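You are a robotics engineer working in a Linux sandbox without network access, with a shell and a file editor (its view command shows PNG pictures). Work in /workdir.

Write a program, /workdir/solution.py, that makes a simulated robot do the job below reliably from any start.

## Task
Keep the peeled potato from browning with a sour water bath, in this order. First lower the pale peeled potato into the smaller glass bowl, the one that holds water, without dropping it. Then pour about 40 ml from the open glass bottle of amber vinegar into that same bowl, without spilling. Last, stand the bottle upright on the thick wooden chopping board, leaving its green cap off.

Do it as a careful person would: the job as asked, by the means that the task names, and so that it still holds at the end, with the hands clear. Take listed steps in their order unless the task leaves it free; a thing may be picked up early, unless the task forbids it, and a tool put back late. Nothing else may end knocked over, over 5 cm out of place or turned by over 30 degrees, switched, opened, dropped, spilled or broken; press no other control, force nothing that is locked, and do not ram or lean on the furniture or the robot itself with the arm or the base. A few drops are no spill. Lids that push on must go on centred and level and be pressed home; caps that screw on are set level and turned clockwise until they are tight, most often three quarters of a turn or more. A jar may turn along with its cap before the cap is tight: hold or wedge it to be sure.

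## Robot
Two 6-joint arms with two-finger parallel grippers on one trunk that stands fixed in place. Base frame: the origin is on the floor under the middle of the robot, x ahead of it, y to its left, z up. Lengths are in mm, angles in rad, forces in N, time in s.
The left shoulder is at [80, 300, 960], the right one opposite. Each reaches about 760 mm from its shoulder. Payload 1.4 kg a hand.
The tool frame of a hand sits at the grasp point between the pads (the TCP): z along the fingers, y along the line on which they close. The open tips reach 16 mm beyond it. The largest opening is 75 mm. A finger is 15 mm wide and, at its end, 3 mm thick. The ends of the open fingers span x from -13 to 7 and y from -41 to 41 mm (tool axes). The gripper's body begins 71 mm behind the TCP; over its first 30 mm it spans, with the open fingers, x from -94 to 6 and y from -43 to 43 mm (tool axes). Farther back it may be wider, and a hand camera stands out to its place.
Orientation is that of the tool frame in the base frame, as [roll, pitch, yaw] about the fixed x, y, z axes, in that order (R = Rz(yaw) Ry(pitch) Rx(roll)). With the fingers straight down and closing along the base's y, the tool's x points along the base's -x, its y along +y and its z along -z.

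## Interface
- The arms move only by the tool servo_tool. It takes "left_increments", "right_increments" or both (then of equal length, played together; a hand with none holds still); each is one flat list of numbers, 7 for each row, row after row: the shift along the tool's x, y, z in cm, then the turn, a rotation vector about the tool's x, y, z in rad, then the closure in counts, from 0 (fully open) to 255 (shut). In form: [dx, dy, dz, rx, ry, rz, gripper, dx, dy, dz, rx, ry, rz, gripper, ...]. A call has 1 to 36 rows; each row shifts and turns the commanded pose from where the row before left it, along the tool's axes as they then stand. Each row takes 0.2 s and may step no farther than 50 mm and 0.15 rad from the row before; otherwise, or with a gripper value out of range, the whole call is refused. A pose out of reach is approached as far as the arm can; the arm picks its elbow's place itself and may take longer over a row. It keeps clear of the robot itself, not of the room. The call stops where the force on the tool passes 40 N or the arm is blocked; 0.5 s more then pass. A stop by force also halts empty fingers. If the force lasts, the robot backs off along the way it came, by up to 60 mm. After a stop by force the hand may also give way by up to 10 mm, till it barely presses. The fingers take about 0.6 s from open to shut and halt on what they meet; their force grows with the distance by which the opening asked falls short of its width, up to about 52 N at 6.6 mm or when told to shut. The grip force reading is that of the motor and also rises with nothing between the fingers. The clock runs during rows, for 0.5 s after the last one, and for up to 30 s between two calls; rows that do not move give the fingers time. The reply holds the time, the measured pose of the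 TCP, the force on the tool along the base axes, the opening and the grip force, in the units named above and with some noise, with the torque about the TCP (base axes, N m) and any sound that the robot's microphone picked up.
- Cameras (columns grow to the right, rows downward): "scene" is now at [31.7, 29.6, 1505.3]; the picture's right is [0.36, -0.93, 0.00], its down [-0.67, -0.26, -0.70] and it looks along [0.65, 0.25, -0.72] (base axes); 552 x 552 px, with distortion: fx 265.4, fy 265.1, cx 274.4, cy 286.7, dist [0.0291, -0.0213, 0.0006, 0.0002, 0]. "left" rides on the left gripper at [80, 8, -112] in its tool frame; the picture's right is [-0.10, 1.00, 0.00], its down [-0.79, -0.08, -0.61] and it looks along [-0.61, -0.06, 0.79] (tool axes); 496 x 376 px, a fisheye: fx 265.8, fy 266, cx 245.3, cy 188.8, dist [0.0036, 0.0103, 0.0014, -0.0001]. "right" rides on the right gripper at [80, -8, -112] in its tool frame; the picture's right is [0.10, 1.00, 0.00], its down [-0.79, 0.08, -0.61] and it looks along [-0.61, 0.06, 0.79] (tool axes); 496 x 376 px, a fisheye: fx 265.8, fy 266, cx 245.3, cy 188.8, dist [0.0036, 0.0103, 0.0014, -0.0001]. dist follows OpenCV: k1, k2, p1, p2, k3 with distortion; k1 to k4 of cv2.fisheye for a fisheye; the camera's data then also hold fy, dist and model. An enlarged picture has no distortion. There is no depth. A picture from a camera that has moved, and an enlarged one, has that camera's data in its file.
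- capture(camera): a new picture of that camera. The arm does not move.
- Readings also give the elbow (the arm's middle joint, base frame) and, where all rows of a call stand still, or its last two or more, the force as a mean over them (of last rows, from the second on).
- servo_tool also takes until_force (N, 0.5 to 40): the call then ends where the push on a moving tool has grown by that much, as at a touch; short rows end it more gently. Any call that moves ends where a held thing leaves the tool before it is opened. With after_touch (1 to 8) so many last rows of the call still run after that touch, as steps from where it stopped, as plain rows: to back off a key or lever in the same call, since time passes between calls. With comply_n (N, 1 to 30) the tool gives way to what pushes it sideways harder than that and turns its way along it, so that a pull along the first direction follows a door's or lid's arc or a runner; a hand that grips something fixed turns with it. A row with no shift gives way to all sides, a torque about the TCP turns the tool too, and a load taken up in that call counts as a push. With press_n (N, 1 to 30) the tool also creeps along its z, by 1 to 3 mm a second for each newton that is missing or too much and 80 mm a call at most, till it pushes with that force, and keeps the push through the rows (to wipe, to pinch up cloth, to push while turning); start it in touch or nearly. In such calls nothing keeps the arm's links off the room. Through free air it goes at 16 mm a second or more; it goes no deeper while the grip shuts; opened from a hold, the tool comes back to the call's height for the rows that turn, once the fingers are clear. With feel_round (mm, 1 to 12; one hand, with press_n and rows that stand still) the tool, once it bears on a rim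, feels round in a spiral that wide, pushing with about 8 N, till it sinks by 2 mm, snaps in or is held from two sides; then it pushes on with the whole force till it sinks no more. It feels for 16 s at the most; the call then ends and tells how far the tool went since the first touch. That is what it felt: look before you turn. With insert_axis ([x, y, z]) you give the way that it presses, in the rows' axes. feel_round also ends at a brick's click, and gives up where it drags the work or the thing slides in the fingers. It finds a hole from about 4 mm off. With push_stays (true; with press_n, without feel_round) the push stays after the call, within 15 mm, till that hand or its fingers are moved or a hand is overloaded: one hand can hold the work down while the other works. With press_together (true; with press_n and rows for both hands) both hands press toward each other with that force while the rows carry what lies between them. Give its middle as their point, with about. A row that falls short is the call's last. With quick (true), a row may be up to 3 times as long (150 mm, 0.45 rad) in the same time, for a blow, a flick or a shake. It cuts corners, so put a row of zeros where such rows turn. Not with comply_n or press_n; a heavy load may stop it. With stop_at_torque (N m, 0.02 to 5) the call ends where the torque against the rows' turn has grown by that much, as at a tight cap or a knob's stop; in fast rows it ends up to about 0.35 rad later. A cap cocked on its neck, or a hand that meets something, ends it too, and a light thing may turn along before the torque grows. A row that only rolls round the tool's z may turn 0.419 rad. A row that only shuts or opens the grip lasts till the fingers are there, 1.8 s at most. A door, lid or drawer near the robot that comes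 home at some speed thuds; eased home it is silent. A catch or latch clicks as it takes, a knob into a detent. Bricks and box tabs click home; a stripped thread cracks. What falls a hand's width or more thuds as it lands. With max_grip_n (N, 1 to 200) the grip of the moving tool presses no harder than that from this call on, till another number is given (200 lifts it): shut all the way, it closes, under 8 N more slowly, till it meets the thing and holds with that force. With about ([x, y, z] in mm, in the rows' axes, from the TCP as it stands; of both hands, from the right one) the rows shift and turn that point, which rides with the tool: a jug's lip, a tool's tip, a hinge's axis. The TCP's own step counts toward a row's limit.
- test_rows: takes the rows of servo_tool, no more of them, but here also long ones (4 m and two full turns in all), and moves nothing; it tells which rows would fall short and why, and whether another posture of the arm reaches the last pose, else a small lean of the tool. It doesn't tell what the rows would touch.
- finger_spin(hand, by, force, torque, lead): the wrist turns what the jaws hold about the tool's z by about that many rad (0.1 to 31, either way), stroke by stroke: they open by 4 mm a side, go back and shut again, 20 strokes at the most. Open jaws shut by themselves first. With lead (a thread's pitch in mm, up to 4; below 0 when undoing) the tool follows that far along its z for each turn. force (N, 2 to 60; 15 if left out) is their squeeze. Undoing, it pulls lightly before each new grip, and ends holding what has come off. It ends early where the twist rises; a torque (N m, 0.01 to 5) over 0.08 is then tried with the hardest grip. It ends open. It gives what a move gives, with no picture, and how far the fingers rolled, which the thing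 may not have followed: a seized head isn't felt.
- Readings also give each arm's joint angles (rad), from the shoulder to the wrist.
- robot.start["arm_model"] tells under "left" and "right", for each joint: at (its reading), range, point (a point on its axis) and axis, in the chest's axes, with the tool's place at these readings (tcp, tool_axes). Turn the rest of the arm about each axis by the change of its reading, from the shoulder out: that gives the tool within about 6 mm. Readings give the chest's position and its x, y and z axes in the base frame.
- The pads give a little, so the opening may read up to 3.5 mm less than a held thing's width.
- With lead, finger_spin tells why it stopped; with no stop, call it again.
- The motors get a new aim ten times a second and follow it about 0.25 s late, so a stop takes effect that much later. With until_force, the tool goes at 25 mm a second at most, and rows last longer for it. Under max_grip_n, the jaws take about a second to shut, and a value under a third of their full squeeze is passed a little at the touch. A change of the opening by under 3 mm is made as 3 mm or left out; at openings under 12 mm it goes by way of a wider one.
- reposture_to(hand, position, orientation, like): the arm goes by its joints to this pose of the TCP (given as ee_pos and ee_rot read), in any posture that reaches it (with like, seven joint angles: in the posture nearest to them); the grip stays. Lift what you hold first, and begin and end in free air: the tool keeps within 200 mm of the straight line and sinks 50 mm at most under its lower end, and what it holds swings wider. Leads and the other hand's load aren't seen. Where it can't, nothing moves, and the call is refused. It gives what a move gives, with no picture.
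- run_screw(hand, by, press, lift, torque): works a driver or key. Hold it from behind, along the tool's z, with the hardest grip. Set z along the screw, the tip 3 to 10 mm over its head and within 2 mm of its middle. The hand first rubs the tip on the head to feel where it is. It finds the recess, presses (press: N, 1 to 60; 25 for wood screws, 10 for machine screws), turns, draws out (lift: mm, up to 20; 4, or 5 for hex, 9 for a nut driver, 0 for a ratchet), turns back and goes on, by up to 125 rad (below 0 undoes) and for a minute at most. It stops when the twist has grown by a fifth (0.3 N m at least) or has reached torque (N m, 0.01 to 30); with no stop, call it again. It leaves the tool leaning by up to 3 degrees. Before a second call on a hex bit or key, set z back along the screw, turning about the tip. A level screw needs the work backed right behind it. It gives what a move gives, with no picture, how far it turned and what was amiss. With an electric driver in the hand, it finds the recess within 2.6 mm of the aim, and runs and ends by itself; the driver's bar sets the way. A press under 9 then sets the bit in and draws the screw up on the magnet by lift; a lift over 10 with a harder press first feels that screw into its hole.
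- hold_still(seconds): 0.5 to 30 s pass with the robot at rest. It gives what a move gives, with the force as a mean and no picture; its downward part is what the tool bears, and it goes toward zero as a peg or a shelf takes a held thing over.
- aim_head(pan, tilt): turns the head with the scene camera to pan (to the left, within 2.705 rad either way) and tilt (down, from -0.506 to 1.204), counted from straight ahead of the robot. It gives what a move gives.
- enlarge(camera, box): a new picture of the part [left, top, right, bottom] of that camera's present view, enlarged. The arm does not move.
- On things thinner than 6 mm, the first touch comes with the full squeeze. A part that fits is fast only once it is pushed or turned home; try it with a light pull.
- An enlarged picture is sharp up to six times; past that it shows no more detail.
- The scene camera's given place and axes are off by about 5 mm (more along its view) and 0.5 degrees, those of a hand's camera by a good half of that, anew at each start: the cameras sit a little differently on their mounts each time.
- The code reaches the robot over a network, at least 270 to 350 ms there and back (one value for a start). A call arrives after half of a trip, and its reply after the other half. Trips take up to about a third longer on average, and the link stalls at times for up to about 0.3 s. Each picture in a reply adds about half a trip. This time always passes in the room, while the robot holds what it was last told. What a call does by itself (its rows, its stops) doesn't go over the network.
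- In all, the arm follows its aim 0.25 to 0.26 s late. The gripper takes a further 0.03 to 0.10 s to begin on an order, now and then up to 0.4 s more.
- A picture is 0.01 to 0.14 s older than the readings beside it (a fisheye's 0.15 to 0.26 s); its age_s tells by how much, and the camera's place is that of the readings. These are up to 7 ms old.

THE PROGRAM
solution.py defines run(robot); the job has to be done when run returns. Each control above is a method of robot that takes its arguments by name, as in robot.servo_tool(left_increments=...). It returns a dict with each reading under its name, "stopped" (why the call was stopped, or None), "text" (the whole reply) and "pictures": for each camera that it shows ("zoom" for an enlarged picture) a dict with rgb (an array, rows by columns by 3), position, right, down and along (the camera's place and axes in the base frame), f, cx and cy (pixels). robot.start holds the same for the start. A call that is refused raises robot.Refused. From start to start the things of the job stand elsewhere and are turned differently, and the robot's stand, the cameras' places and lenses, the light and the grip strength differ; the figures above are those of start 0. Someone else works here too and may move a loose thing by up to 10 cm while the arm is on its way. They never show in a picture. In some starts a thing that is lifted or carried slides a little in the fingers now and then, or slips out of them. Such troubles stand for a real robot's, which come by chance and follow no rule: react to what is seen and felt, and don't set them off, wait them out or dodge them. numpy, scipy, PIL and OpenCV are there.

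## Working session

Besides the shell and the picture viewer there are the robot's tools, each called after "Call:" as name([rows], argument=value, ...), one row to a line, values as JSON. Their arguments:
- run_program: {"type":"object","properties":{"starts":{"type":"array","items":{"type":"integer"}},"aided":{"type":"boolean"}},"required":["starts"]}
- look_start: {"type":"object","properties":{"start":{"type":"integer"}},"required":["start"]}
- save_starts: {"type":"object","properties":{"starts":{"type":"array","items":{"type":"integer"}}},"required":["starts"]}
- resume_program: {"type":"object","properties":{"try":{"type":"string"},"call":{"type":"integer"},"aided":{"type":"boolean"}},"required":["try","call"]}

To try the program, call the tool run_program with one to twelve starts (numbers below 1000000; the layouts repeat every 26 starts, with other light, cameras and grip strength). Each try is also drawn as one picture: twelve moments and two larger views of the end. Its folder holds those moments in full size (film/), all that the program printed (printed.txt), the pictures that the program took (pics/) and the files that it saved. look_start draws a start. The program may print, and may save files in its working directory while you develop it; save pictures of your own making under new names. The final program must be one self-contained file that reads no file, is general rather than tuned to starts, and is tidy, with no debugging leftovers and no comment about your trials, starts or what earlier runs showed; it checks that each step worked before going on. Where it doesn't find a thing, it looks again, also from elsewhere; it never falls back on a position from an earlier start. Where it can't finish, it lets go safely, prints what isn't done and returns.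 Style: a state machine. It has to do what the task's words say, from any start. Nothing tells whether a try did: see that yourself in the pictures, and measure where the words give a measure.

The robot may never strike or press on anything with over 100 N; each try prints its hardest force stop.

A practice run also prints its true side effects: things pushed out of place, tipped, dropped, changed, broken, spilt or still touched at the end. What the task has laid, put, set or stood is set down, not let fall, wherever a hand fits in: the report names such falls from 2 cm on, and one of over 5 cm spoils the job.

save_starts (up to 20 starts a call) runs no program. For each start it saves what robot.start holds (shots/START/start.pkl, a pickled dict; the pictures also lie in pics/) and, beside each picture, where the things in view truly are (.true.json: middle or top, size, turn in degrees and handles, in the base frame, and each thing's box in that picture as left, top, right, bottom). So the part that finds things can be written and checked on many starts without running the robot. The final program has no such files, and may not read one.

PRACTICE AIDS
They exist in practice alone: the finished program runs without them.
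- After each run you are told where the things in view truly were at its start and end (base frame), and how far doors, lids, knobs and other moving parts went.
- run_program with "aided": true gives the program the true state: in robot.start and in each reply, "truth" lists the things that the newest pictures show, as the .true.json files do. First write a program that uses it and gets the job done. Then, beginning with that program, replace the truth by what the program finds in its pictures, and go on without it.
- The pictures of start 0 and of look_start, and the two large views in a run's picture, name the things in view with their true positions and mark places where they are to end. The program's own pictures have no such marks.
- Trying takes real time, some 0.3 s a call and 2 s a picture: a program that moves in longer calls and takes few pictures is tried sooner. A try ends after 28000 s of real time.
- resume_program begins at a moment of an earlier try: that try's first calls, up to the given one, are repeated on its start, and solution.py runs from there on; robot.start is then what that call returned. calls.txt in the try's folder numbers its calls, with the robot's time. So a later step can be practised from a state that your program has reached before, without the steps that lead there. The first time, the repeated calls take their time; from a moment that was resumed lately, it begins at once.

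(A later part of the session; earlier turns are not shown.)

```bash
cd /workdir && cat src/a_base.py src/dev.py src/c_things.py
```

```text
import copy
import math
from functools import partial

import cv2
import numpy as np
from scipy import ndimage
from scipy.optimize import least_squares
from scipy.spatial.distance import cdist
from scipy.spatial.transform import Rotation

UP = np.array([0.0, 0.0, 1.0])
FINGERS_DOWN = np.diag([-1.0, 1.0, -1.0])
OPEN, SHUT = 0, 255
ROW_TIME, MOST_ROWS = 0.2, 36
rad, deg = np.radians, np.degrees


# ---------------------------------------------------------------- geometry

def norm(v):
    return float(np.linalg.norm(v))


def unit(v):
    v = np.asarray(v, float)
    return v / np.linalg.norm(v, axis=-1, keepdims=True)


def dot(a, b):
    return (a * b).sum(-1)


def over(value, allowed):
    return np.maximum(value - allowed, 0.0)


def turn(vector):
    return Rotation.from_rotvec(np.asarray(vector, float)).as_matrix()


def turn_vector(R):
    return Rotation.from_matrix(R).as_rotvec()


def heading(azimuth):
    return np.stack([np.cos(azimuth), np.sin(azimuth), 0.0 * azimuth], -1)


def hand_axes(azimuth, lean, roll=0.0):
    """Tool axes with the fingers leaning from straight down toward an azimuth."""
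    angles = np.stack(np.broadcast_arrays(azimuth, -np.asarray(lean), -np.asarray(roll)), -1)
    return Rotation.from_euler("ZYZ", angles).as_matrix() @ FINGERS_DOWN


def lean_of(R):
    return np.arccos(-R[..., 2, 2])


def euler_axes(yaw, pitch, tilt):
    """Tool axes turned from fingers-down: closing line tilted, then pitched about it, then yawed."""
    return Rotation.from_euler("ZYX", np.stack([yaw, pitch, tilt], -1)).as_matrix() @ FINGERS_DOWN


def inverse(p, R):
    return -R.T @ p, R.T


def between(a, b, step=25.0, step_turn=0.1):
    """Poses on the straight way from pose a (left out) to pose b."""
    w = turn_vector(a[1].T @ b[1])
    n = max(1, math.ceil(norm(b[0] - a[0]) / step), math.ceil(norm(w) / step_turn))
    return [(a[0] + (b[0] - a[0]) * k / n, a[1] @ turn(w * k / n)) for k in range(1, n + 1)]


def through(poses, step=25.0, step_turn=0.1):
    """Poses on the straight ways through a list of poses, the first left out."""
    return [p for a, b in zip(poses, poses[1:]) for p in between(a, b, step, step_turn)]


def stacked(poses):
    return np.array([p for p, _ in poses]), np.array([R for _, R in poses])


def paced(start, waypoints, speed=160.0, spin=0.55):
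    """A pose for each row on the way through the waypoints at the given pace (mm/s, rad/s), easing in and out."""
    p, R = stacked([start] + through([start] + list(waypoints), 4.0, 0.02))
    turns = turn_vector(R[:-1].transpose(0, 2, 1) @ R[1:])
    steps = np.maximum(np.linalg.norm(np.diff(p, axis=0), axis=1) / speed, np.linalg.norm(turns, axis=1) / spin)
    clock = np.append(0.0, np.cumsum(steps + 1e-9))
    count = math.ceil(clock[-1] / ROW_TIME)
    count += 2 if count > 1 else 0
    pace = np.minimum(np.minimum(np.arange(1, count + 1), np.arange(count, 0, -1)), 3)
    places = np.interp(np.cumsum(pace) / pace.sum() * clock[-1], clock, np.arange(len(p)))
    before = np.minimum(places.astype(int), len(p) - 2)
    return [(p[k] + (p[k + 1] - p[k]) * part, R[k] @ turn(turns[k] * part)) for k, part in zip(before, places - before)]


class View:
    """A picture with its camera's lens and place."""

    def __init__(self, picture):
        self.rgb = picture["rgb"]
        self.height, self.width = self.rgb.shape[:2]
        self.origin = np.array(picture["position"], float)
        axes = np.column_stack([picture["right"], picture["down"], picture["along"]])
        self.axes = Rotation.from_matrix(axes).as_matrix()
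        self.focal = np.array([picture["f"], picture.get("fy", picture["f"])], float)
        self.centre = np.array([picture["cx"], picture["cy"]], float)
        self.dist = np.array(picture.get("dist", np.zeros(5)), float)
        self.fisheye = picture.get("model") == "fisheye"

    def moved(self, p, R):
        view = copy.copy(self)
        view.origin, view.axes = p + R @ self.origin, R @ self.axes
        return view

    def nudged(self, shift, spin):
        """The same picture, with its camera shifted and turned in place."""
        return self.moved(self.origin + shift - turn(spin) @ self.origin, turn(spin))

    def box(self, points, margin):
        """The part of the picture, of the picture's own shape, that holds the points."""
        pixels, size = self.project(points).reshape(-1, 2), np.array([self.width, self.height])
        half = size / 2 * np.clip(((np.ptp(pixels, axis=0) + 2 * margin) / size).max(), 1 / 6, 1.0)
        middle = np.clip((pixels.min(0) + pixels.max(0)) / 2, half, size - half)
        return [int(round(v)) for v in (*(middle - half), *(middle + half))]

    def project(self, points):
        c = (np.asarray(points, float) - self.origin) @ self.axes
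        k = self.dist
        if self.fisheye:
            r = np.maximum(np.hypot(c[..., 0], c[..., 1]), 1e-9)
            t = np.arctan2(r, c[..., 2])
            t2 = np.minimum(t * t, 2.5)
            xy = c[..., :2] * (t * (1 + t2 * (k[0] + t2 * (k[1] + t2 * (k[2] + t2 * k[3])))) / r)[..., None]
        else:
            depth = np.maximum(c[..., 2], 1e-3)
            x, y = c[..., 0] / depth, c[..., 1] / depth
            r2 = np.minimum(x * x + y * y, 2.5)
            g = 1 + r2 * (k[0] + r2 * (k[1] + r2 * k[4]))
            xy = np.stack([x * g + 2 * k[2] * x * y + k[3] * (r2 + 2 * x * x),
                           y * g + k[2] * (r2 + 2 * y * y) + 2 * k[3] * x * y], -1)
        return xy * self.focal + self.centre

    def rays(self, pixels):
        pixels = np.asarray(pixels, float)
        xy = ((pixels - self.centre) / self.focal).reshape(-1, 1, 2)
        undistort = cv2.fisheye.undistortPoints if self.fisheye else cv2.undistortPoints
        xy = undistort(xy, np.eye(3), self.dist).reshape(pixels.shape)
        return unit(np.concatenate([xy, np.ones(xy.shape[:-1] + (1,))], -1)) @ self.axes.T

    def on_level(self, pixels, z):
        d = self.rays(pixels)
        return self.origin + d * ((z - self.origin[2]) / d[..., 2])[..., None]

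    def shows(self, pixels, margin=0):
        return ((pixels >= margin) & (pixels <= np.array([self.width, self.height]) - 1 - margin)).all(-1)


def sample(image, pixels):
    """The image's values at any array of pixel places."""
    flat = np.asarray(pixels, np.float32).reshape(-1, 2)
    count = len(flat)
    grid = np.resize(flat, (-(-count // 1024), 1024, 2))
    values = cv2.remap(image, grid, None, cv2.INTER_LINEAR, borderMode=cv2.BORDER_REPLICATE)
    return values.reshape((-1,) + image.shape[2:])[:count].reshape(pixels.shape[:-1] + image.shape[2:])


# ---------------------------------------------------------------- arms

class Kinematics:
    """One arm in closed form: a turning base, three parallel joints, a side swing and a roll."""

    def __init__(self, model, chest):
        used = [i for i, axis in enumerate(model["axis"]) if norm(axis) > 0.5]
        axis = unit(np.array(model["axis"])[used])
        point = np.array(model["point"])[used] + chest
        R = Rotation.from_matrix(np.array(model["tool_axes"]).T).as_matrix()
        wrist = point[5] + axis[5] * ((point[4] - point[5]) @ axis[5])
        self.wrist_in_tool = R.T @ (wrist - np.array(model["tcp"]) - chest)
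        normal = axis[1]
        out = np.cross(normal, UP)
        links = np.array([point[2] - point[1], point[3] - point[2], wrist - point[3]])
        self.base = np.append(point[0][:2], point[1][2])
        self.offset = (point[1] - point[0]) @ out
        self.lengths = np.linalg.norm(links, axis=1)
        slopes = np.arctan2(links @ out, links[:, 2]) % (2 * np.pi)
        slopes[0] = math.atan2(links[0] @ out, links[0][2])
        signs = np.sign([axis[0][2], 1, 1, 1, np.cross(axis[4], R[:, 2]) @ normal, axis[5] @ R[:, 2]])
        travel = (np.array(model["range"])[used].T - np.array(model["at"])[used]) * signs
        self.low, self.high = np.sort(self._angles(math.atan2(out[1], out[0]), slopes, normal, R) + travel, axis=0)
        self.low[2], self.high[2] = max(self.low[2], 0.1), min(self.high[2], np.pi)

    @staticmethod
    def _angles(azimuth, slopes, normal, R):
        swing = np.arcsin(np.clip(dot(R[..., 2], normal), -1, 1))
        roll = np.arctan2(dot(R[..., 0], normal), dot(R[..., 1], normal))
        return np.stack([azimuth, slopes[0], slopes[1] - slopes[0], slopes[2] - slopes[1], swing, roll], -1)

    def angles(self, p, R):
        """Joint angles for tool poses. Out of reach, the elbow's angle turns negative."""
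        upper, fore, last = self.lengths
        wrist = p + R @ self.wrist_in_tool - self.base
        azimuth = np.arctan2(wrist[..., 1], wrist[..., 0])
        out = heading(azimuth)
        last_slope = np.arctan2(dot(R[..., 2], out), R[..., 2, 2]) % (2 * np.pi)
        ahead = dot(wrist, out) - self.offset - last * np.sin(last_slope)
        above = wrist[..., 2] - last * np.cos(last_slope)
        cosine = (ahead ** 2 + above ** 2 - upper ** 2 - fore ** 2) / (2 * upper * fore)
        bend = np.arccos(np.clip(cosine, -1, 1)) - np.maximum(cosine - 1, 0)
        slope = np.arctan2(ahead, above) - np.arctan2(fore * np.sin(bend), upper + fore * np.cos(bend))
        return self._angles(azimuth, (slope, slope + bend, last_slope), np.cross(UP, out), R)

    def chain(self, angles):
        """For joint angles: a point on each joint's axis, these axes, and the tool's pose."""
        out = heading(angles[..., 0])
        normal = np.cross(UP, out)
        slopes = np.cumsum(angles[..., 1:4], -1)[..., None]
        links = out[..., None, :] * np.sin(slopes) + UP * np.cos(slopes)
        points = [self.base + 0 * out, self.base + self.offset * out]
        for k in range(3):
            points.append(points[-1] + self.lengths[k] * links[..., k, :])
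        last, swing, roll = links[..., 2, :], angles[..., 4:5], angles[..., 5:6]
        z, y = last * np.cos(swing) + normal * np.sin(swing), normal * np.cos(swing) - last * np.sin(swing)
        x = np.cross(y, z)
        R = np.stack([x * np.cos(roll) + y * np.sin(roll), y * np.cos(roll) - x * np.sin(roll), z], -1)
        axes = [UP + 0 * out, normal, normal, normal, np.cross(last, normal), z]
        return np.stack(points + points[-1:], -2), np.stack(axes, -2), (points[-1] - R @ self.wrist_in_tool, R)

    def twists(self, p, R):
        """How each joint, and a shift of the whole arm, moves (upper rows) and turns (lower rows) the tool."""
        points, axes, _ = self.chain(self.angles(p, R))
        return np.block([[np.cross(axes, p - points).T, np.eye(3)], [axes.T, np.zeros((3, 3))]])


class Offsets:
    """Kalman estimate of how far an arm truly is from its readings: an offset at each joint and at its foot."""

    def __init__(self, kinematics):
        self.kinematics = kinematics
        self.values = np.zeros(9)
        self.covariance = np.diag([0.03] * 6 + [8.0] * 3) ** 2
        self.joints = None

    def true_pose(self, p, R):
        error = self.kinematics.twists(p, R) @ self.values
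        return p + error[:3], turn(error[3:]) @ R

    def read_pose(self, p, R):
        read = (p, R)
        for _ in range(3):
            error = self.kinematics.twists(*read) @ self.values
            read = (p - error[:3], turn(-error[3:]) @ R)
        return read

    def room(self, angles):
        """How far true joint angles stay from the joints' ends, and the elbow from being nearly straight."""
        read = angles - self.values[:6]
        return np.minimum(read - self.kinematics.low - [0, 0, 0.2, 0, 0, 0], self.kinematics.high - read).min(-1)

    def learn(self, read, point, shift, spin, information):
        """Take in that a point riding with the hand truly lies shifted, and the hand turned, by so much more."""
        joints = self.kinematics.angles(*read)
        if self.joints is not None:
            drift = min(norm(joints - self.joints), 1.5) + 0.05
            self.covariance = self.covariance + drift * np.diag([0.006] * 6 + [2.0] * 3) ** 2
        self.joints = joints
        twists = self.kinematics.twists(*read)
        twists[:3] += np.cross(twists[3:].T, point - self.true_pose(*read)[0]).T
        self.covariance = np.linalg.inv(np.linalg.inv(self.covariance) + twists.T @ information @ twists)
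        self.values = self.values + self.covariance @ twists.T @ information @ np.append(shift, spin)
import pickle  # DEV
np.set_printoptions(precision=1, suppress=True, linewidth=220)  # DEV
def log(*a):  # DEV
    with open('log.txt', 'a') as f: print(*[round(float(x), 3) if isinstance(x, (float, np.floating)) else x for x in a], file=f)  # DEV
def keep(name, data):  # DEV
    keep.n = getattr(keep, 'n', 0) + 1  # DEV
    with open('k%03d_%s.pkl' % (keep.n, name), 'wb') as f: pickle.dump(data, f)  # DEV


# ---------------------------------------------------------------- the things, in mm

TABLE_TOP, BOARD_TOP = 921.0, 960.0
BOARD_HALF = np.array([214.5, 220.0])
BOWL_RADIUS, BOWL_HEIGHT, BOWL_FOOT_RADIUS, BOWL_FLOOR, WATER_LEVEL = 97.5, 86.0, 84.0, 5.0, 60.0
POTATO_HALF = np.array([54.0, 27.0, 23.5])
BOTTLE_RADIUS, BOTTLE_HEIGHT, BOTTLE_WALL, BOTTLE_FLOOR = 33.0, 233.0, 3.0, 6.0
BOTTLE_PROFILE = np.array([[0, 29.0], [2, 31.4], [6, 32.8], [126, 32.9], [133, 32.5], [142, 30.6], [162, 24.0],
                           [182, 16.6], [192, 13.7], [200, 12.7], [233, 12.9]])
RING_HEIGHT, RING_RADIUS, LABEL_TOP = 215.0, 15.2, 122.5


def bottle_radius(z):
    return np.interp(z, *BOTTLE_PROFILE.T)


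def liquid_volume(level, tilt):
    """The ml in a tilted bottle whose liquid's surface cuts the axis at that height."""
    z = np.arange(BOTTLE_FLOOR + 0.25, BOTTLE_HEIGHT, 0.5)
    radius = bottle_radius(z) - BOTTLE_WALL
    cut = np.clip((z - level) / (radius * math.tan(tilt)), -1.0, 1.0)
    return float((radius ** 2 * (np.arccos(cut) - cut * np.sqrt(1 - cut ** 2))).sum() * 0.5 / 1000.0)


def circle(centre, radius, count=24):
    angles = np.linspace(0, 2 * np.pi, count, endpoint=False)
    return np.asarray(centre)[..., None, :] + radius * np.stack([np.cos(angles), np.sin(angles), 0 * angles], -1)


class Board:
    def __init__(self, x, y, yaw):
        self.centre, self.axes = np.array([x, y, BOARD_TOP]), turn(UP * yaw)

    def outside(self, points):
        """How far points lie outside the board's outline; negative inside."""
        over = np.abs(((points - self.centre) @ self.axes)[..., :2]) - BOARD_HALF
        return np.linalg.norm(np.maximum(over, 0), axis=-1) + np.minimum(over.max(-1), 0)

    def put(self, points):
        """The places under the points, on the board or on the table."""
        level = np.where(self.outside(points) < 0, BOARD_TOP, TABLE_TOP)
        return np.concatenate([points[..., :2], level[..., None]], -1)

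    def distance(self, points):
        side, above = self.outside(points), points[..., 2] - BOARD_TOP
        return np.hypot(np.maximum(side, 0), np.maximum(above, 0)) + np.minimum(np.maximum(side, above), 0)


class Bowl:
    def __init__(self, foot):
        self.foot = np.asarray(foot, float)
        self.rim = self.foot + BOWL_HEIGHT * UP

    def hull(self):
        return np.vstack([circle(self.foot, BOWL_FOOT_RADIUS), circle(self.rim, BOWL_RADIUS)])

    def distance(self, points, hollow=False):
        """Distance from the bowl as a solid, or from its glass wall alone."""
        d = points - self.foot
        z = np.clip(d[..., 2], 0, BOWL_HEIGHT)
        wall = BOWL_FOOT_RADIUS + (BOWL_RADIUS - BOWL_FOOT_RADIUS) * z / BOWL_HEIGHT - 3.0
        side = np.hypot(d[..., 0], d[..., 1]) - wall
        return np.hypot(side if hollow else over(side, 0.0), d[..., 2] - z) - 3.0


class Potato:
    WEIGHT, WIDTHS = 1.4, (45.0, 68.0)  # N, and the openings that a good grasp can read

    def __init__(self, centre, axes):
        self.centre, self.axes = np.asarray(centre, float), axes
        self.yaw = math.atan2(axes[1, 0], axes[0, 0])

    def moved(self, p, R):
        return Potato(p + R @ self.centre, R @ self.axes)

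    def balls(self):
        return np.array([[*(self.centre + s * self.axes[:, 0]), 28.0] for s in (-27.0, 0.0, 27.0)])

    def hull(self):
        shell = [circle(UP * math.sin(t), math.cos(t), 16) for t in (-1.2, -0.6, 0.0, 0.6, 1.2)]
        return self.centre + (np.vstack(shell) * POTATO_HALF) @ self.axes.T

    def distance(self, points):
        d = (points - self.centre) @ self.axes
        d[..., 0] = np.maximum(np.abs(d[..., 0]) - (POTATO_HALF[0] - POTATO_HALF[1]), 0)
        return np.linalg.norm(d, axis=-1) - POTATO_HALF[1]


class Bottle:
    WEIGHT, EMPTY_WEIGHT, WIDTHS = 6.7, 3.2, (60.5, 68.0)

    def __init__(self, foot, axis=UP):
        self.foot, self.axis = np.asarray(foot, float), unit(axis)
        self.centre, self.tilt = self.at(85.0), math.acos(np.clip(self.axis[2], -1.0, 1.0))

    def at(self, height):
        return self.foot + height * self.axis

    def moved(self, p, R):
        return Bottle(p + R @ self.foot, R @ self.axis)

    def balls(self):
        rim = self.hull()[:12:2]
        body = [[*self.at(z), bottle_radius(z) + 2.0] for z in (35.0, 60.0, 85.0, 110.0, 130.0, 155.0, 175.0, 195.0, 220.0)]
        return np.vstack([np.column_stack([rim, np.zeros(len(rim))]), body])

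    def hull(self):
        axes = Rotation.align_vectors(self.axis, UP)[0].as_matrix()
        return self.foot + np.vstack([circle(z * UP, r + 2.0, 12) for z, r in BOTTLE_PROFILE[[0, 2, 4, -1]]]) @ axes.T

    def distance(self, points):
        d = points - self.foot
        along = d @ self.axis
        z = np.clip(along, 0, BOTTLE_HEIGHT)
        side = np.linalg.norm(d - along[..., None] * self.axis, axis=-1) - bottle_radius(z)
        return np.where(along == z, side, np.hypot(np.maximum(side, 0), along - z))


class Dose:
    """The account of the vinegar, with a model of its flow: what a tilted bottle cannot keep drains as over a weir."""

    WANTED, ENOUGH = 40.0, 36.5  # ml
    RATE, LEAST_TIME, USUAL_TIME, MOST_TIME = 0.0137, 2.4, 5.5, 9.0
    TILTS = rad(np.arange(50.0, 90.0, 0.05))

    def __init__(self):
        mouth = BOTTLE_PROFILE[-1, 1] - BOTTLE_WALL
        self.kept = [liquid_volume(BOTTLE_HEIGHT - mouth * math.tan(tilt), tilt) for tilt in self.TILTS]
        self.poured, self.volume, self.last_sip, self.doubted = 0.0, None, None, math.inf
        self.new_grasp()

    def new_grasp(self):
        """Till it has been seen to flow, reckon with a bottle that is steeper than the arm reads."""
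        self.sips, self.tilt_error = [], rad(4.0)

    def done(self):
        return self.poured >= self.ENOUGH

    def drained(self, volume, tilt, seconds):
        excess = over(volume, np.interp(tilt, self.TILTS, self.kept))
        return excess * (1.0 - (1.0 + self.RATE * np.sqrt(excess) * seconds) ** -2)

    def next_amount(self):
        """The greater part of what is missing, and at last all of it."""
        missing = self.WANTED - self.poured
        return min(missing, np.clip(0.6 * missing, 6.0, 20.0))

    def next_tilt(self):
        return self.TILTS[np.abs(self.drained(self.volume, self.TILTS, self.USUAL_TIME) - self.next_amount()).argmin()] - self.tilt_error

    def time_for(self, tilt):
        """How long the next sip has to last at the tilt that the bottle has come to."""
        times = np.arange(self.LEAST_TIME, self.MOST_TIME, 0.1)
        return times[np.abs(self.drained(self.volume, tilt + self.tilt_error, times) - self.next_amount()).argmin()]

    def believes(self, volume):
        """A volume that the last sip can hardly explain counts only when it is read twice."""
        believed = self.last_sip is None or -6.0 < self.volume - volume < 40.0 or abs(volume - self.doubted) < 6.0
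        self.doubted = math.inf if believed else volume
        return believed

    def note(self, volume):
        """Take in a measured volume, and find the greatest error of the tilt that explains the latest sips."""
        if self.last_sip is not None:
            self.poured += self.volume - volume
            self.sips.append((self.volume, *self.last_sip, self.volume - volume))
            errors = rad(np.arange(-9.0, 9.0, 0.05))
            misfit = sum(0.5 ** age * (self.drained(before, tilt + errors, seconds) - amount) ** 2
                         for age, (before, tilt, seconds, amount) in enumerate(reversed(self.sips)))
            self.tilt_error = errors[misfit < misfit.min() + 1.0].max()
        self.volume, self.last_sip = volume, None
```

```bash
cd /workdir && cat src/d_vision.py src/e_register.py
```

```text
# ---------------------------------------------------------------- finding things in pictures

BOWL_SEEN, POTATO_SEEN, RING_SEEN, OUTLINE_SEEN, LEVEL_SEEN = 0.68, 0.25, 0.2, 0.5, 0.3


def log_colours(view, blur):
    return np.log(cv2.GaussianBlur(view.rgb.astype(np.float32), (0, 0), blur) + 10.0)


def level_grid(centre, half, step, yaw=0.0):
    """A square grid of points on a level plane."""
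    offsets = np.arange(-half, half + step / 2, step)
    x, y = np.meshgrid(offsets, offsets, indexing="ij")
    return centre + np.stack([x, y, 0 * x], -1) @ turn(UP * yaw).T


def covered(view, things, margin):
    """Mask of the pixels that the things take up."""
    mask = np.zeros((view.height, view.width), np.uint8)
    for thing in things:
        pixels = np.clip(view.project(thing.hull()), -2000, 2000)
        cv2.fillConvexPoly(mask, cv2.convexHull(np.round(pixels).astype(np.int32)), 1)
    return cv2.dilate(mask, np.ones((2 * margin + 1,) * 2, np.uint8)) > 0


def climb(score, start, steps, rounds=9, batch=120):
    """Shrinking random search for the highest score of a batch-wise function."""
    random = np.random.default_rng(0)
    best, steps = np.array(start, float), np.array(steps, float)
    for _ in range(rounds):
        trials = np.vstack([best, best + random.normal(size=(batch, len(best))) * steps])
        scores = score(trials)
        best, steps = trials[scores.argmax()], steps * 0.68
    return best, float(scores.max())


def find_board(view):
    """The board: the patch of its size that is most orange against what lies around it."""
    rgb = cv2.GaussianBlur(view.rgb.astype(np.float32), (0, 0), 0.8)
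    orange = rgb[..., 0] - rgb[..., 2]
    step, best = 5.0, (0.0, None)
    inner = tuple(int(2 * h / step) | 1 for h in BOARD_HALF)
    outer = tuple(n + 10 for n in inner)
    share = np.prod(inner) / np.prod(outer)
    for yaw in rad(np.arange(-30, 31, 5)):
        grid = level_grid(np.array([600.0, 100.0, BOARD_TOP]), 650.0, step, yaw)
        pixels = view.project(grid)
        top = sample(orange, pixels)
        inside = ndimage.uniform_filter(top, inner)
        around = (ndimage.uniform_filter(top, outer) - share * inside) / (1 - share)
        in_view = ndimage.uniform_filter(view.shows(pixels).astype(np.float32), outer, mode="constant") > 0.97
        peak = np.unravel_index(((inside - around) * in_view).argmax(), top.shape)
        contrast = (inside - around)[peak] * in_view[peak]
        if contrast > best[0]:
            best = (contrast, (*grid[peak][:2], yaw), contrast / inside[peak])
    log('find board', best)  # DEV
    return Board(*best[1]) if best[1] and best[2] > 0.25 else None


def refine_board(view, board):
    """Lay the board's outline on the edges where its top is brighter than what lies beyond."""
    red = log_colours(view, 0.8)[..., 0].copy()
    along = np.linspace(-0.9, 0.9, 40)
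    normals = np.repeat([[1.0, 0], [-1, 0], [0, 1], [0, -1]], len(along), axis=0)
    edge = (normals + np.tile(along, 4)[:, None] * normals[:, ::-1]) * BOARD_HALF

    def score(trials):
        axes = Rotation.from_rotvec(trials[:, 2:] * UP).as_matrix()[:, :, :2]
        centres = np.column_stack([trials[:, :2], np.full(len(trials), BOARD_TOP)])
        inner, outer = (sample(red, view.project(centres[:, None] + (edge + s * normals) @ axes.transpose(0, 2, 1)))
                        for s in (-5.0, 5.0))
        return np.tanh(inner - outer).mean(-1)

    start = (*board.centre[:2], turn_vector(board.axes)[2])
    best, quality = climb(score, start, (12.0, 12.0, 0.04))
    log('board', best, quality)  # DEV
    return Board(*best) if quality > 0.2 else None


def find_bowl(view, near, reach, hidden, share=0.6):
    """The water bowl, by the dark and bright lines that its rim draws, and how clearly at least that share of it shows."""
    colours, free = log_colours(view, 0.6).mean(-1), (~hidden).astype(np.float32)
    ring = circle(np.zeros(3), 1.0, 144)
    rim_radius, rim_level = BOWL_RADIUS - 2.0, BOARD_TOP + BOWL_HEIGHT - 1.5

    def score(trials):
        centres = np.column_stack([trials, np.full(len(trials), rim_level)])
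        bands = np.stack([sample(colours, view.project(centres[:, None] + ring * (rim_radius + s)))
                          for s in (-3.0, -1.5, 0.0, 1.5, 3.0)])
        bands = bands.reshape(5, len(trials), -1, 4).mean(-1)
        pixels = view.project(centres[:, None] + ring[1::4] * rim_radius)
        usable = sample(free, pixels) * view.shows(pixels, 3)
        lines = np.tanh(np.abs(np.diff(bands, 2, axis=0)).mean(0) / 0.12)
        return (lines * usable).sum(-1) / np.maximum(usable.sum(-1), share * usable.shape[-1])

    trials = level_grid(near, reach, 3.0).reshape(-1, 3)[:, :2]
    scores = np.concatenate([score(part) for part in np.array_split(trials, len(trials) // 1000 + 1)])
    best, quality = climb(score, trials[scores.argmax()], (1.5, 1.5), 4, 40)
    log('bowl', best, quality, np.median(scores))  # DEV
    return Bowl(np.append(best, BOARD_TOP)), quality


def tints(view, board):
    """The picture's red, green and blue against those of the board's wood, and where it has the white of a mirrored light."""
    colours = log_colours(view, 1.0)
    pixels = np.stack(np.meshgrid(np.arange(4, view.width, 8), np.arange(4, view.height, 8)), -1)
    on_board = (view.rays(pixels)[..., 2] < -0.15) & (board.outside(view.on_level(pixels, BOARD_TOP)) < -10.0)
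    wood = colours[4::8, 4::8][on_board] if on_board.sum() > 40 else colours.reshape(-1, 3)
    wood = np.median(wood[wood[:, 0] > np.percentile(wood[:, 0], 90) - 0.7], axis=0)
    red, green, blue = np.moveaxis(colours - wood, -1, 0)
    return red, green, blue, blue - green > 0.23


def paleness(view, board):
    """For each pixel, how far its colour leans from the board's wood toward the yellow of peeled potato."""
    red, green, blue, glare = tints(view, board)
    pale = (green - red) - 0.25 * (blue - red)
    return np.where((green > -1.0) & (green - red < 0.5) & ~glare, pale, 0.0).astype(np.float32)


def potato_shows_in(bowl, view, board):
    """Whether the potato's yellow shows through the water's surface."""
    red, green, _, glare = tints(view, board)
    yellow = ndimage.binary_erosion((green - red > 0.17) & (green > 0.15) & ~glare, np.ones((3, 3)))
    middle = bowl.foot + WATER_LEVEL * UP
    surface = level_grid(middle, 80.0, 2.0)
    share = sample(yellow.astype(np.float32), view.project(surface[np.linalg.norm(surface - middle, axis=-1) < 80.0])).mean()
    log('yellow', share)  # DEV
    return bool(share > 0.015)


class PotatoFinder:
    """Scores poses of the lying potato in one picture, by how pale its outline's inside is against the outside."""

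    ANGLES = np.linspace(0, 2 * np.pi, 48, endpoint=False)

    def __init__(self, view, board, hidden=None):
        self.view, self.board = view, board
        self.colours = log_colours(view, 0.8)
        self.pale = np.clip(paleness(view, board), 0.0, 0.14) / 0.14
        self.free = np.ones(self.pale.shape, np.float32) if hidden is None else (~hidden).astype(np.float32)

    def outline(self, centres, axes, sizes):
        """Points (size, pose, angle) where the line of sight grazes the potato, grown about its middle."""
        eye = np.einsum("nji,nj->ni", axes, self.view.origin - centres) / POTATO_HALF
        square = dot(eye, eye)[:, None]
        u = unit(np.cross(eye, [1.0, 0.013, 0.007]))
        v = unit(np.cross(eye, u))
        around = np.cos(self.ANGLES)[:, None] * u[:, None] + np.sin(self.ANGLES)[:, None] * v[:, None]
        ball = (eye / square)[:, None] + np.sqrt(np.maximum(1 - 1 / square, 0))[:, None] * around
        return centres[:, None] + np.multiply.outer(sizes, (ball * POTATO_HALF) @ axes.transpose(0, 2, 1))

    def lying(self, trials):
        return self.board.put(trials) + POTATO_HALF[2] * UP, turn(trials[:, 2:] * UP)

    def score(self, centres, axes):
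        pixels = self.view.project(self.outline(centres, axes, np.array([0.3, 0.65, 0.9, 1.1, 1.3])))
        usable = sample(self.free, pixels) * self.view.shows(pixels, 1)
        pale = sample(self.pale, pixels)
        inside = (pale[:3] * usable[:3]).sum((0, 2)) / (usable[:3].sum((0, 2)) + 6.0)
        outside = (pale[3:] * usable[3:]).sum((0, 2)) / (usable[3:].sum((0, 2)) + 1.0)
        step = sample(self.colours, pixels[2]) - sample(self.colours, pixels[3])
        both = usable[2] * usable[3]
        edge = (np.tanh(np.linalg.norm(step, axis=-1) / 0.4) * both).sum(-1) / (both.sum(-1) + 2.0)
        return (inside - outside) * np.minimum(both.mean(-1) / 0.6, 1.0), edge

    def search(self, near, reach, last=None):
        """The potato within reach of a place, and how clearly it shows. What the picture cannot tell stays as it last was."""
        def merit(trials):
            centres, axes = self.lying(trials)
            contrast, edge = self.score(centres, axes)
            change = np.hypot(np.linalg.norm(centres - last.centre, axis=-1) / 40.0, np.sin(trials[:, 2] - last.yaw)) if last else 0.0
            return contrast * (0.5 + edge) - 0.2 * np.tanh(change)

        places = level_grid(near, reach, 6.0).reshape(-1, 3)
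        middles = self.view.project(self.lying(places)[0])
        pale = sample(cv2.GaussianBlur(self.pale * self.free, (0, 0), 4.0), middles) * self.view.shows(middles)
        places = places[np.argsort(-pale)[:900]]
        trials = np.vstack([places * [1, 1, 0] + yaw * UP for yaw in np.arange(6) * np.pi / 6])
        best = climb(merit, trials[merit(trials).argmax()], (4.0, 4.0, 0.2), 8, 60)[0]
        centres, axes = self.lying(best[None])
        contrast, edge = self.score(centres, axes)
        log('potato', best, contrast[0], edge[0])  # DEV
        return Potato(centres[0], axes[0]), float(contrast[0])


class BottleFinder:
    """Scores bottle poses in one picture, by the glass's outline and the green ring on the neck."""

    HEIGHTS = np.linspace(8.0, 208.0, 80)
    RUN = 5

    def __init__(self, view, hidden=None):
        self.view = view
        self.colours = log_colours(view, 0.7)
        self.green = np.clip(self.colours[..., 1] - self.colours[..., 0] + 0.05, 0.0, 0.45) / 0.45
        self.free = np.ones(self.green.shape, np.float32) if hidden is None else (~hidden).astype(np.float32)

    def _frame(self, feet, axes):
        """For each pose: the camera's height along the axis, its distance, the ways toward it and across."""
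        to_camera = self.view.origin - feet
        height = (to_camera * axes).sum(-1, keepdims=True)
        toward = to_camera - height * axes
        distance = np.linalg.norm(toward, axis=-1, keepdims=True)
        return height, distance, toward / distance, np.cross(axes, toward / distance)

    def outline(self, feet, axes):
        """Points (pose, side, height) where the line of sight grazes the glass."""
        height, distance, toward, across = self._frame(feet, axes)
        z = self.HEIGHTS
        r, slope = bottle_radius(z), (bottle_radius(z + 3) - bottle_radius(z - 3)) / 6
        sine = np.clip((r + slope * (height - z)) / distance, -0.98, 0.98)
        middle = feet[:, None] + z[:, None] * axes[:, None] + (r * sine)[..., None] * toward[:, None]
        half = (r * np.sqrt(1 - sine ** 2))[..., None] * across[:, None]
        return np.stack([middle - half, middle + half], 1)

    def arc(self, feet, axes, z, radius, angles):
        """Points on the near side of a circle round the bottle."""
        _, _, toward, across = self._frame(feet, axes)
        around = np.cos(angles)[:, None] * toward[:, None] + np.sin(angles)[:, None] * across[:, None]
        return (feet + z * axes)[:, None] + radius * around

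    def _usable(self, pixels):
        return sample(self.free, pixels) * self.view.shows(pixels, 1)

    def _edges(self, points):
        pixels = self.view.project(points)
        normal = unit(np.gradient(pixels, axis=-2))[..., ::-1] * [1, -1]
        step = sample(self.colours, pixels + normal) - sample(self.colours, pixels - normal)
        runs = step.reshape(len(points), -1, self.RUN, 3).mean(2)
        usable = self._usable(pixels).reshape(len(points), -1, self.RUN).min(-1)
        strength = np.sqrt(np.linalg.norm(runs, axis=-1) / 0.5)
        return (np.tanh(strength) * usable + 0.4 * (1 - usable)).mean(-1)

    def ring_score(self, feet, axes):
        pixels = [self.view.project(self.arc(feet, axes, RING_HEIGHT + rise, RING_RADIUS - 0.5, np.linspace(-1.3, 1.3, 11)))
                  for rise in (-5.5, 0.0, 4.5)]
        below, on, above = (sample(self.green, p) for p in pixels)
        return ((on - 0.5 * (below + above)) * self._usable(pixels[1])).mean(-1)

    def outline_score(self, feet, axes):
        return self._edges(self.outline(feet, axes))

    def base_score(self, feet, axes):
        return self._edges(self.arc(feet, axes, 1.5, 30.8, np.linspace(-1.1, 1.1, 20)))

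    def search(self, feet):
        """The standing place, of those given, that fits best, and how well the ring and the outline fit."""
        rises = np.repeat([0.0, -6.0, 6.0], len(feet))
        feet = np.tile(feet, (3, 1)) + rises[:, None] * UP
        ring = np.concatenate([self.ring_score(part, UP + 0 * part) for part in np.array_split(feet, len(feet) // 5000 + 1)])
        likely = np.argsort(-ring)[:1500]
        scores = 0.5 * ring[likely] + self.outline_score(feet[likely], UP + 0 * feet[likely]) - 0.008 * np.abs(rises[likely])
        start = feet[likely[scores.argmax()]]
        return self.fit(Bottle(start), 2.0, 0.01)

    def fit(self, guess, shift, tilt, depth=1.0):
        """The pose near the guess that fits best. It may be off by shift (mm) and tilt (rad), in depth by a share of that."""
        toward, across = (way[0] for way in self._frame(guess.foot[None], guess.axis[None])[2:])
        ways = np.array([guess.axis, across, toward])
        spread = np.array([shift, shift, shift * depth, tilt, tilt * depth])
        pivot = 120.0

        def poses(trials):
            axes = unit(guess.axis + trials[:, 3:] @ ways[1:])
            return guess.at(pivot) + trials[:, :3] @ ways - pivot * axes, axes

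        def score(trials):
            feet, axes = poses(trials)
            return (self.outline_score(feet, axes) + 0.5 * self.ring_score(feet, axes)
                    + 0.1 * self.base_score(feet, axes) - 0.004 * ((trials / spread) ** 2).sum(-1))

        trials = np.random.default_rng(1).normal(size=(2000, 5)) * spread
        starts = trials[np.argsort(-score(trials))[:3]]
        best = max((climb(score, start, spread * 0.3) for start in starts), key=lambda found: found[1])[0]
        feet, axes = poses(climb(score, best, np.minimum(spread * 0.2, [1, 1, 1, 0.008, 0.008]), 7)[0][None])
        return Bottle(feet[0], axes[0]), float(self.ring_score(feet, axes)[0]), float(self.outline_score(feet, axes)[0])


def find_level(view, bottle):
    """The height on a leaning bottle's axis at which the liquid's surface lies, and how clearly it shows."""
    colours = log_colours(view, 0.6)
    low = unit(bottle.axis * bottle.axis[2] - UP)
    near = np.cross(bottle.axis, low)
    near *= np.sign(near @ (view.origin - bottle.foot))
    levels, share = np.arange(85.0, 185.0, 0.1), np.linspace(0.4, 0.9, 20)
    z = levels[:, None] + 0 * share
    for _ in range(8):
        radius = bottle_radius(z) - BOTTLE_WALL
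        z = levels[:, None] + math.tan(bottle.tilt) * share * radius
    around = share[:, None] * low + np.sqrt(1 - share ** 2)[:, None] * near
    lines = bottle.foot + z[..., None] * bottle.axis + radius[..., None] * around
    usable = np.clip((z - LABEL_TOP - 3.0) / 2.0, 0.0, 1.0)

    def step(above, below):
        """By how much red and blue are brighter above each line than below it."""
        change = sample(colours, view.project(lines + above * UP)) - sample(colours, view.project(lines - below * UP))
        return change[..., 0], change[..., 2]

    def mean(values):
        return over((np.tanh(values) * usable).sum(-1) / (usable.sum(-1) + 2.0), 0.0)

    red, blue = step(2.0, 2.0)
    sharp = mean(step(0.6, 0.6)[1] / 0.25)
    scores = np.sqrt(sharp * mean(np.minimum(blue, 2.0 * (blue - red)) / 0.3))
    peak = np.flatnonzero(scores >= np.maximum(0.75 * scores.max(), ndimage.maximum_filter1d(scores, 51))).max()
    weights = over(sharp, 0.6 * sharp[peak]) * (np.abs(levels - levels[peak]) < 2.0)
    level = float(weights @ levels / max(weights.sum(), 1e-9))

    # Churned liquid stands higher than it is; it shows by a deeper amber or by a dark band at its top.
    amber = sample(colours[..., 0] - colours[..., 2], view.project(lines))
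    deep = (z > LABEL_TOP + 2.5) & (z < LABEL_TOP + 8.5)
    depth = np.percentile(amber[deep], 75) - np.median(amber[peak:peak + 120])
    band = np.median(step(2.0, 1.5)[0][peak])
    log('level', level, scores[peak], scores[np.abs(levels - levels[peak]) > 3].max(), 'depth', depth, 'band', band)  # DEV
    return level - 2.7 * bool(depth > 0.8 or band > 0.34), float(scores[peak])


def local_contrast(brightness, mask):
    """Fine pattern of brightness within a mask, free of the light's level."""
    weight = mask.astype(np.float32)
    values = np.log(brightness.astype(np.float32) + 8.0) * weight

    def blur(sigma):
        return cv2.GaussianBlur(values, (0, 0), sigma) / (cv2.GaussianBlur(weight, (0, 0), sigma) + 1e-4)

    return (blur(1.0) - blur(9.0)) * weight


def match_patches(expected, usable, seen, reach, half=16):
    """Pixels of the expected picture, and where their surroundings are found in the seen one."""
    padded = np.pad(seen, reach + half)
    share = ndimage.uniform_filter(usable.astype(np.float32), 2 * half + 1, mode="constant")
    places = np.argwhere(share[::12, ::12] > 0.9) * 12
    places = places[(places >= half).all(1) & (places < np.array(seen.shape) - half).all(1)]
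    pairs = []
    for y, x in places[::len(places) // 200 + 1]:
        fit = cv2.matchTemplate(padded[y:y + 2 * (reach + half) + 1, x:x + 2 * (reach + half) + 1],
                                expected[y - half:y + half + 1, x - half:x + half + 1], cv2.TM_CCOEFF_NORMED)
        j, i = np.unravel_index(fit.argmax(), fit.shape)
        if fit[j, i] > 0.5 and 0 < i < 2 * reach and 0 < j < 2 * reach:
            dx, dy = (0.5 * (a - c) / (a - 2 * b + c - 1e-9) for a, b, c in (fit[j, i - 1:i + 2], fit[j - 1:j + 2, i]))
            pairs.append((x, y, x + i - reach + dx, y + j - reach + dy))
    pairs = np.array(pairs, float).reshape(-1, 4)
    return pairs[:, :2], pairs[:, 2:]


def locate_camera(view, scene):
    """Shift and turn of a hand camera that lay the board's grain on that in the head camera's overview."""
    pixels = np.stack(np.meshgrid(np.arange(view.width), np.arange(view.height)), -1).astype(float)
    rays = view.rays(pixels) @ view.axes
    rgb = view.rgb.astype(np.float32)
    seen = local_contrast(rgb[..., 1], (rgb[..., 0] > 1.25 * rgb[..., 2] + 5) & (rgb[..., 0] > 50))
    overview, board, things = scene.overview, scene.board, scene.things()
    spread = np.array([15.0] * 3 + [0.08] * 3)
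    placed = view
    for reach, tolerance in ((56, 5.0), (12, 2.5), (5, 1.5)):
        ways = rays @ placed.axes.T
        points = placed.origin + ways * ((BOARD_TOP - placed.origin[2]) / np.minimum(ways[..., 2:], -1e-3))
        above = overview.project(points)
        usable = ((ways[..., 2] < -0.22) & (board.outside(points) < 0) & overview.shows(above)
                  & (sample(scene.open_wood, above) > 0.5) & ~covered(placed, things, 4))
        expected = local_contrast(sample(overview.rgb[..., 1].astype(np.float32), above), usable)
        source, found = match_patches(expected, usable, seen, reach)
        if len(source) < 10:
            return None
        points, ways = placed.on_level(source, BOARD_TOP), view.rays(found) @ view.axes
        agreeing = cv2.solvePnPRansac(points, ways[:, :2] / ways[:, 2:], np.eye(3), None, iterationsCount=500,
                                      reprojectionError=tolerance / view.focal[0], flags=cv2.SOLVEPNP_AP3P)[3]
        if agreeing is None or len(agreeing) < 10:
            return None
        points, found = points[agreeing[:, 0]], found[agreeing[:, 0]]

        def misfit(x):
            moved = view.nudged(*np.split(x * spread, 2))
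            return np.append((moved.project(points) - found).ravel(), x)

        fit = least_squares(misfit, np.zeros(6), loss="soft_l1")
        shift, spin = np.split(fit.x * spread, 2)
        placed = view.nudged(shift, spin)
    log('locate', len(source), len(points), np.std(fit.fun), shift, deg(spin))  # DEV
    if len(points) < 20 or np.abs(fit.x).max() > 3.5:
        return None
    slopes = fit.jac[:-6] / spread
    covariance = 4.0 * np.linalg.inv(slopes.T @ slopes) + np.diag([1.0] * 3 + [0.004] * 3) ** 2
    return shift, spin, np.linalg.inv(covariance)


FINGER_EDGES = np.array([[[-37.9, 37.0, -33.3], [-3.5, 36.4, 13.9]], [[6.6, 37.1, 15.1], [5.5, 41.0, -50.7]],
                         [[7.0, 39.8, 15.7], [6.9, 44.8, -12.0]], [[6.9, 44.8, -12.0], [14.0, 55.1, -57.7]]])


def mount_shift(view):
    """How far a hand camera (placed in tool axes) sits from its given place, by where it sees the open fingers."""
    brightness = log_colours(view, 0.8).mean(-1)
    edges = np.moveaxis(np.linspace(FINGER_EDGES[:, 0], FINGER_EDGES[:, 1], 14)[1:-1], 0, 1)
    edges = np.concatenate([edges, edges * [1, -1, 1]])

    def score(trials):
        pixels = view.project(edges - trials[:, None, None])
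        normal = unit(np.gradient(pixels, axis=-2))[..., ::-1] * [1, -1]
        step = sample(brightness, pixels + normal) - sample(brightness, pixels - normal)
        return np.tanh(np.sqrt(np.abs(step.reshape(len(trials), -1, 4).mean(-1)) / 0.5)).mean(-1)

    trials = np.random.default_rng(0).normal(size=(2500, 3)) * 4.0
    shift, quality = climb(score, trials[score(trials).argmax()], (1.5, 1.5, 1.5), 7, 60)
    log('mount', shift, quality)  # DEV
    return shift


def own_fingers(view, arm):
    """Mask of what a hand's own fingers and gripper cover in its camera's picture."""
    h = arm.opening / 2
    finger = np.array([[8, h - 1, 17], [-7, h - 1, 17], [8, h + 5, 17], [8, h + 24, -55], [8, h - 1, -70], [-62, h - 1, -70]])
    rack = np.array([[x, y, z] for x in (8.0, -90.0) for y in (-60.0, 0.0, 60.0) for z in (-65.0, -100.0)])
    mask = np.zeros((view.height, view.width), np.uint8)
    p, R = arm.pose
    for part in (finger, finger * [1, -1, 1], rack):
        pixels = np.clip(view.project(p + part @ R.T), -3000, 3000)
        cv2.fillConvexPoly(mask, cv2.convexHull(np.round(pixels).astype(np.int32)), 1)
    return mask > 0
```

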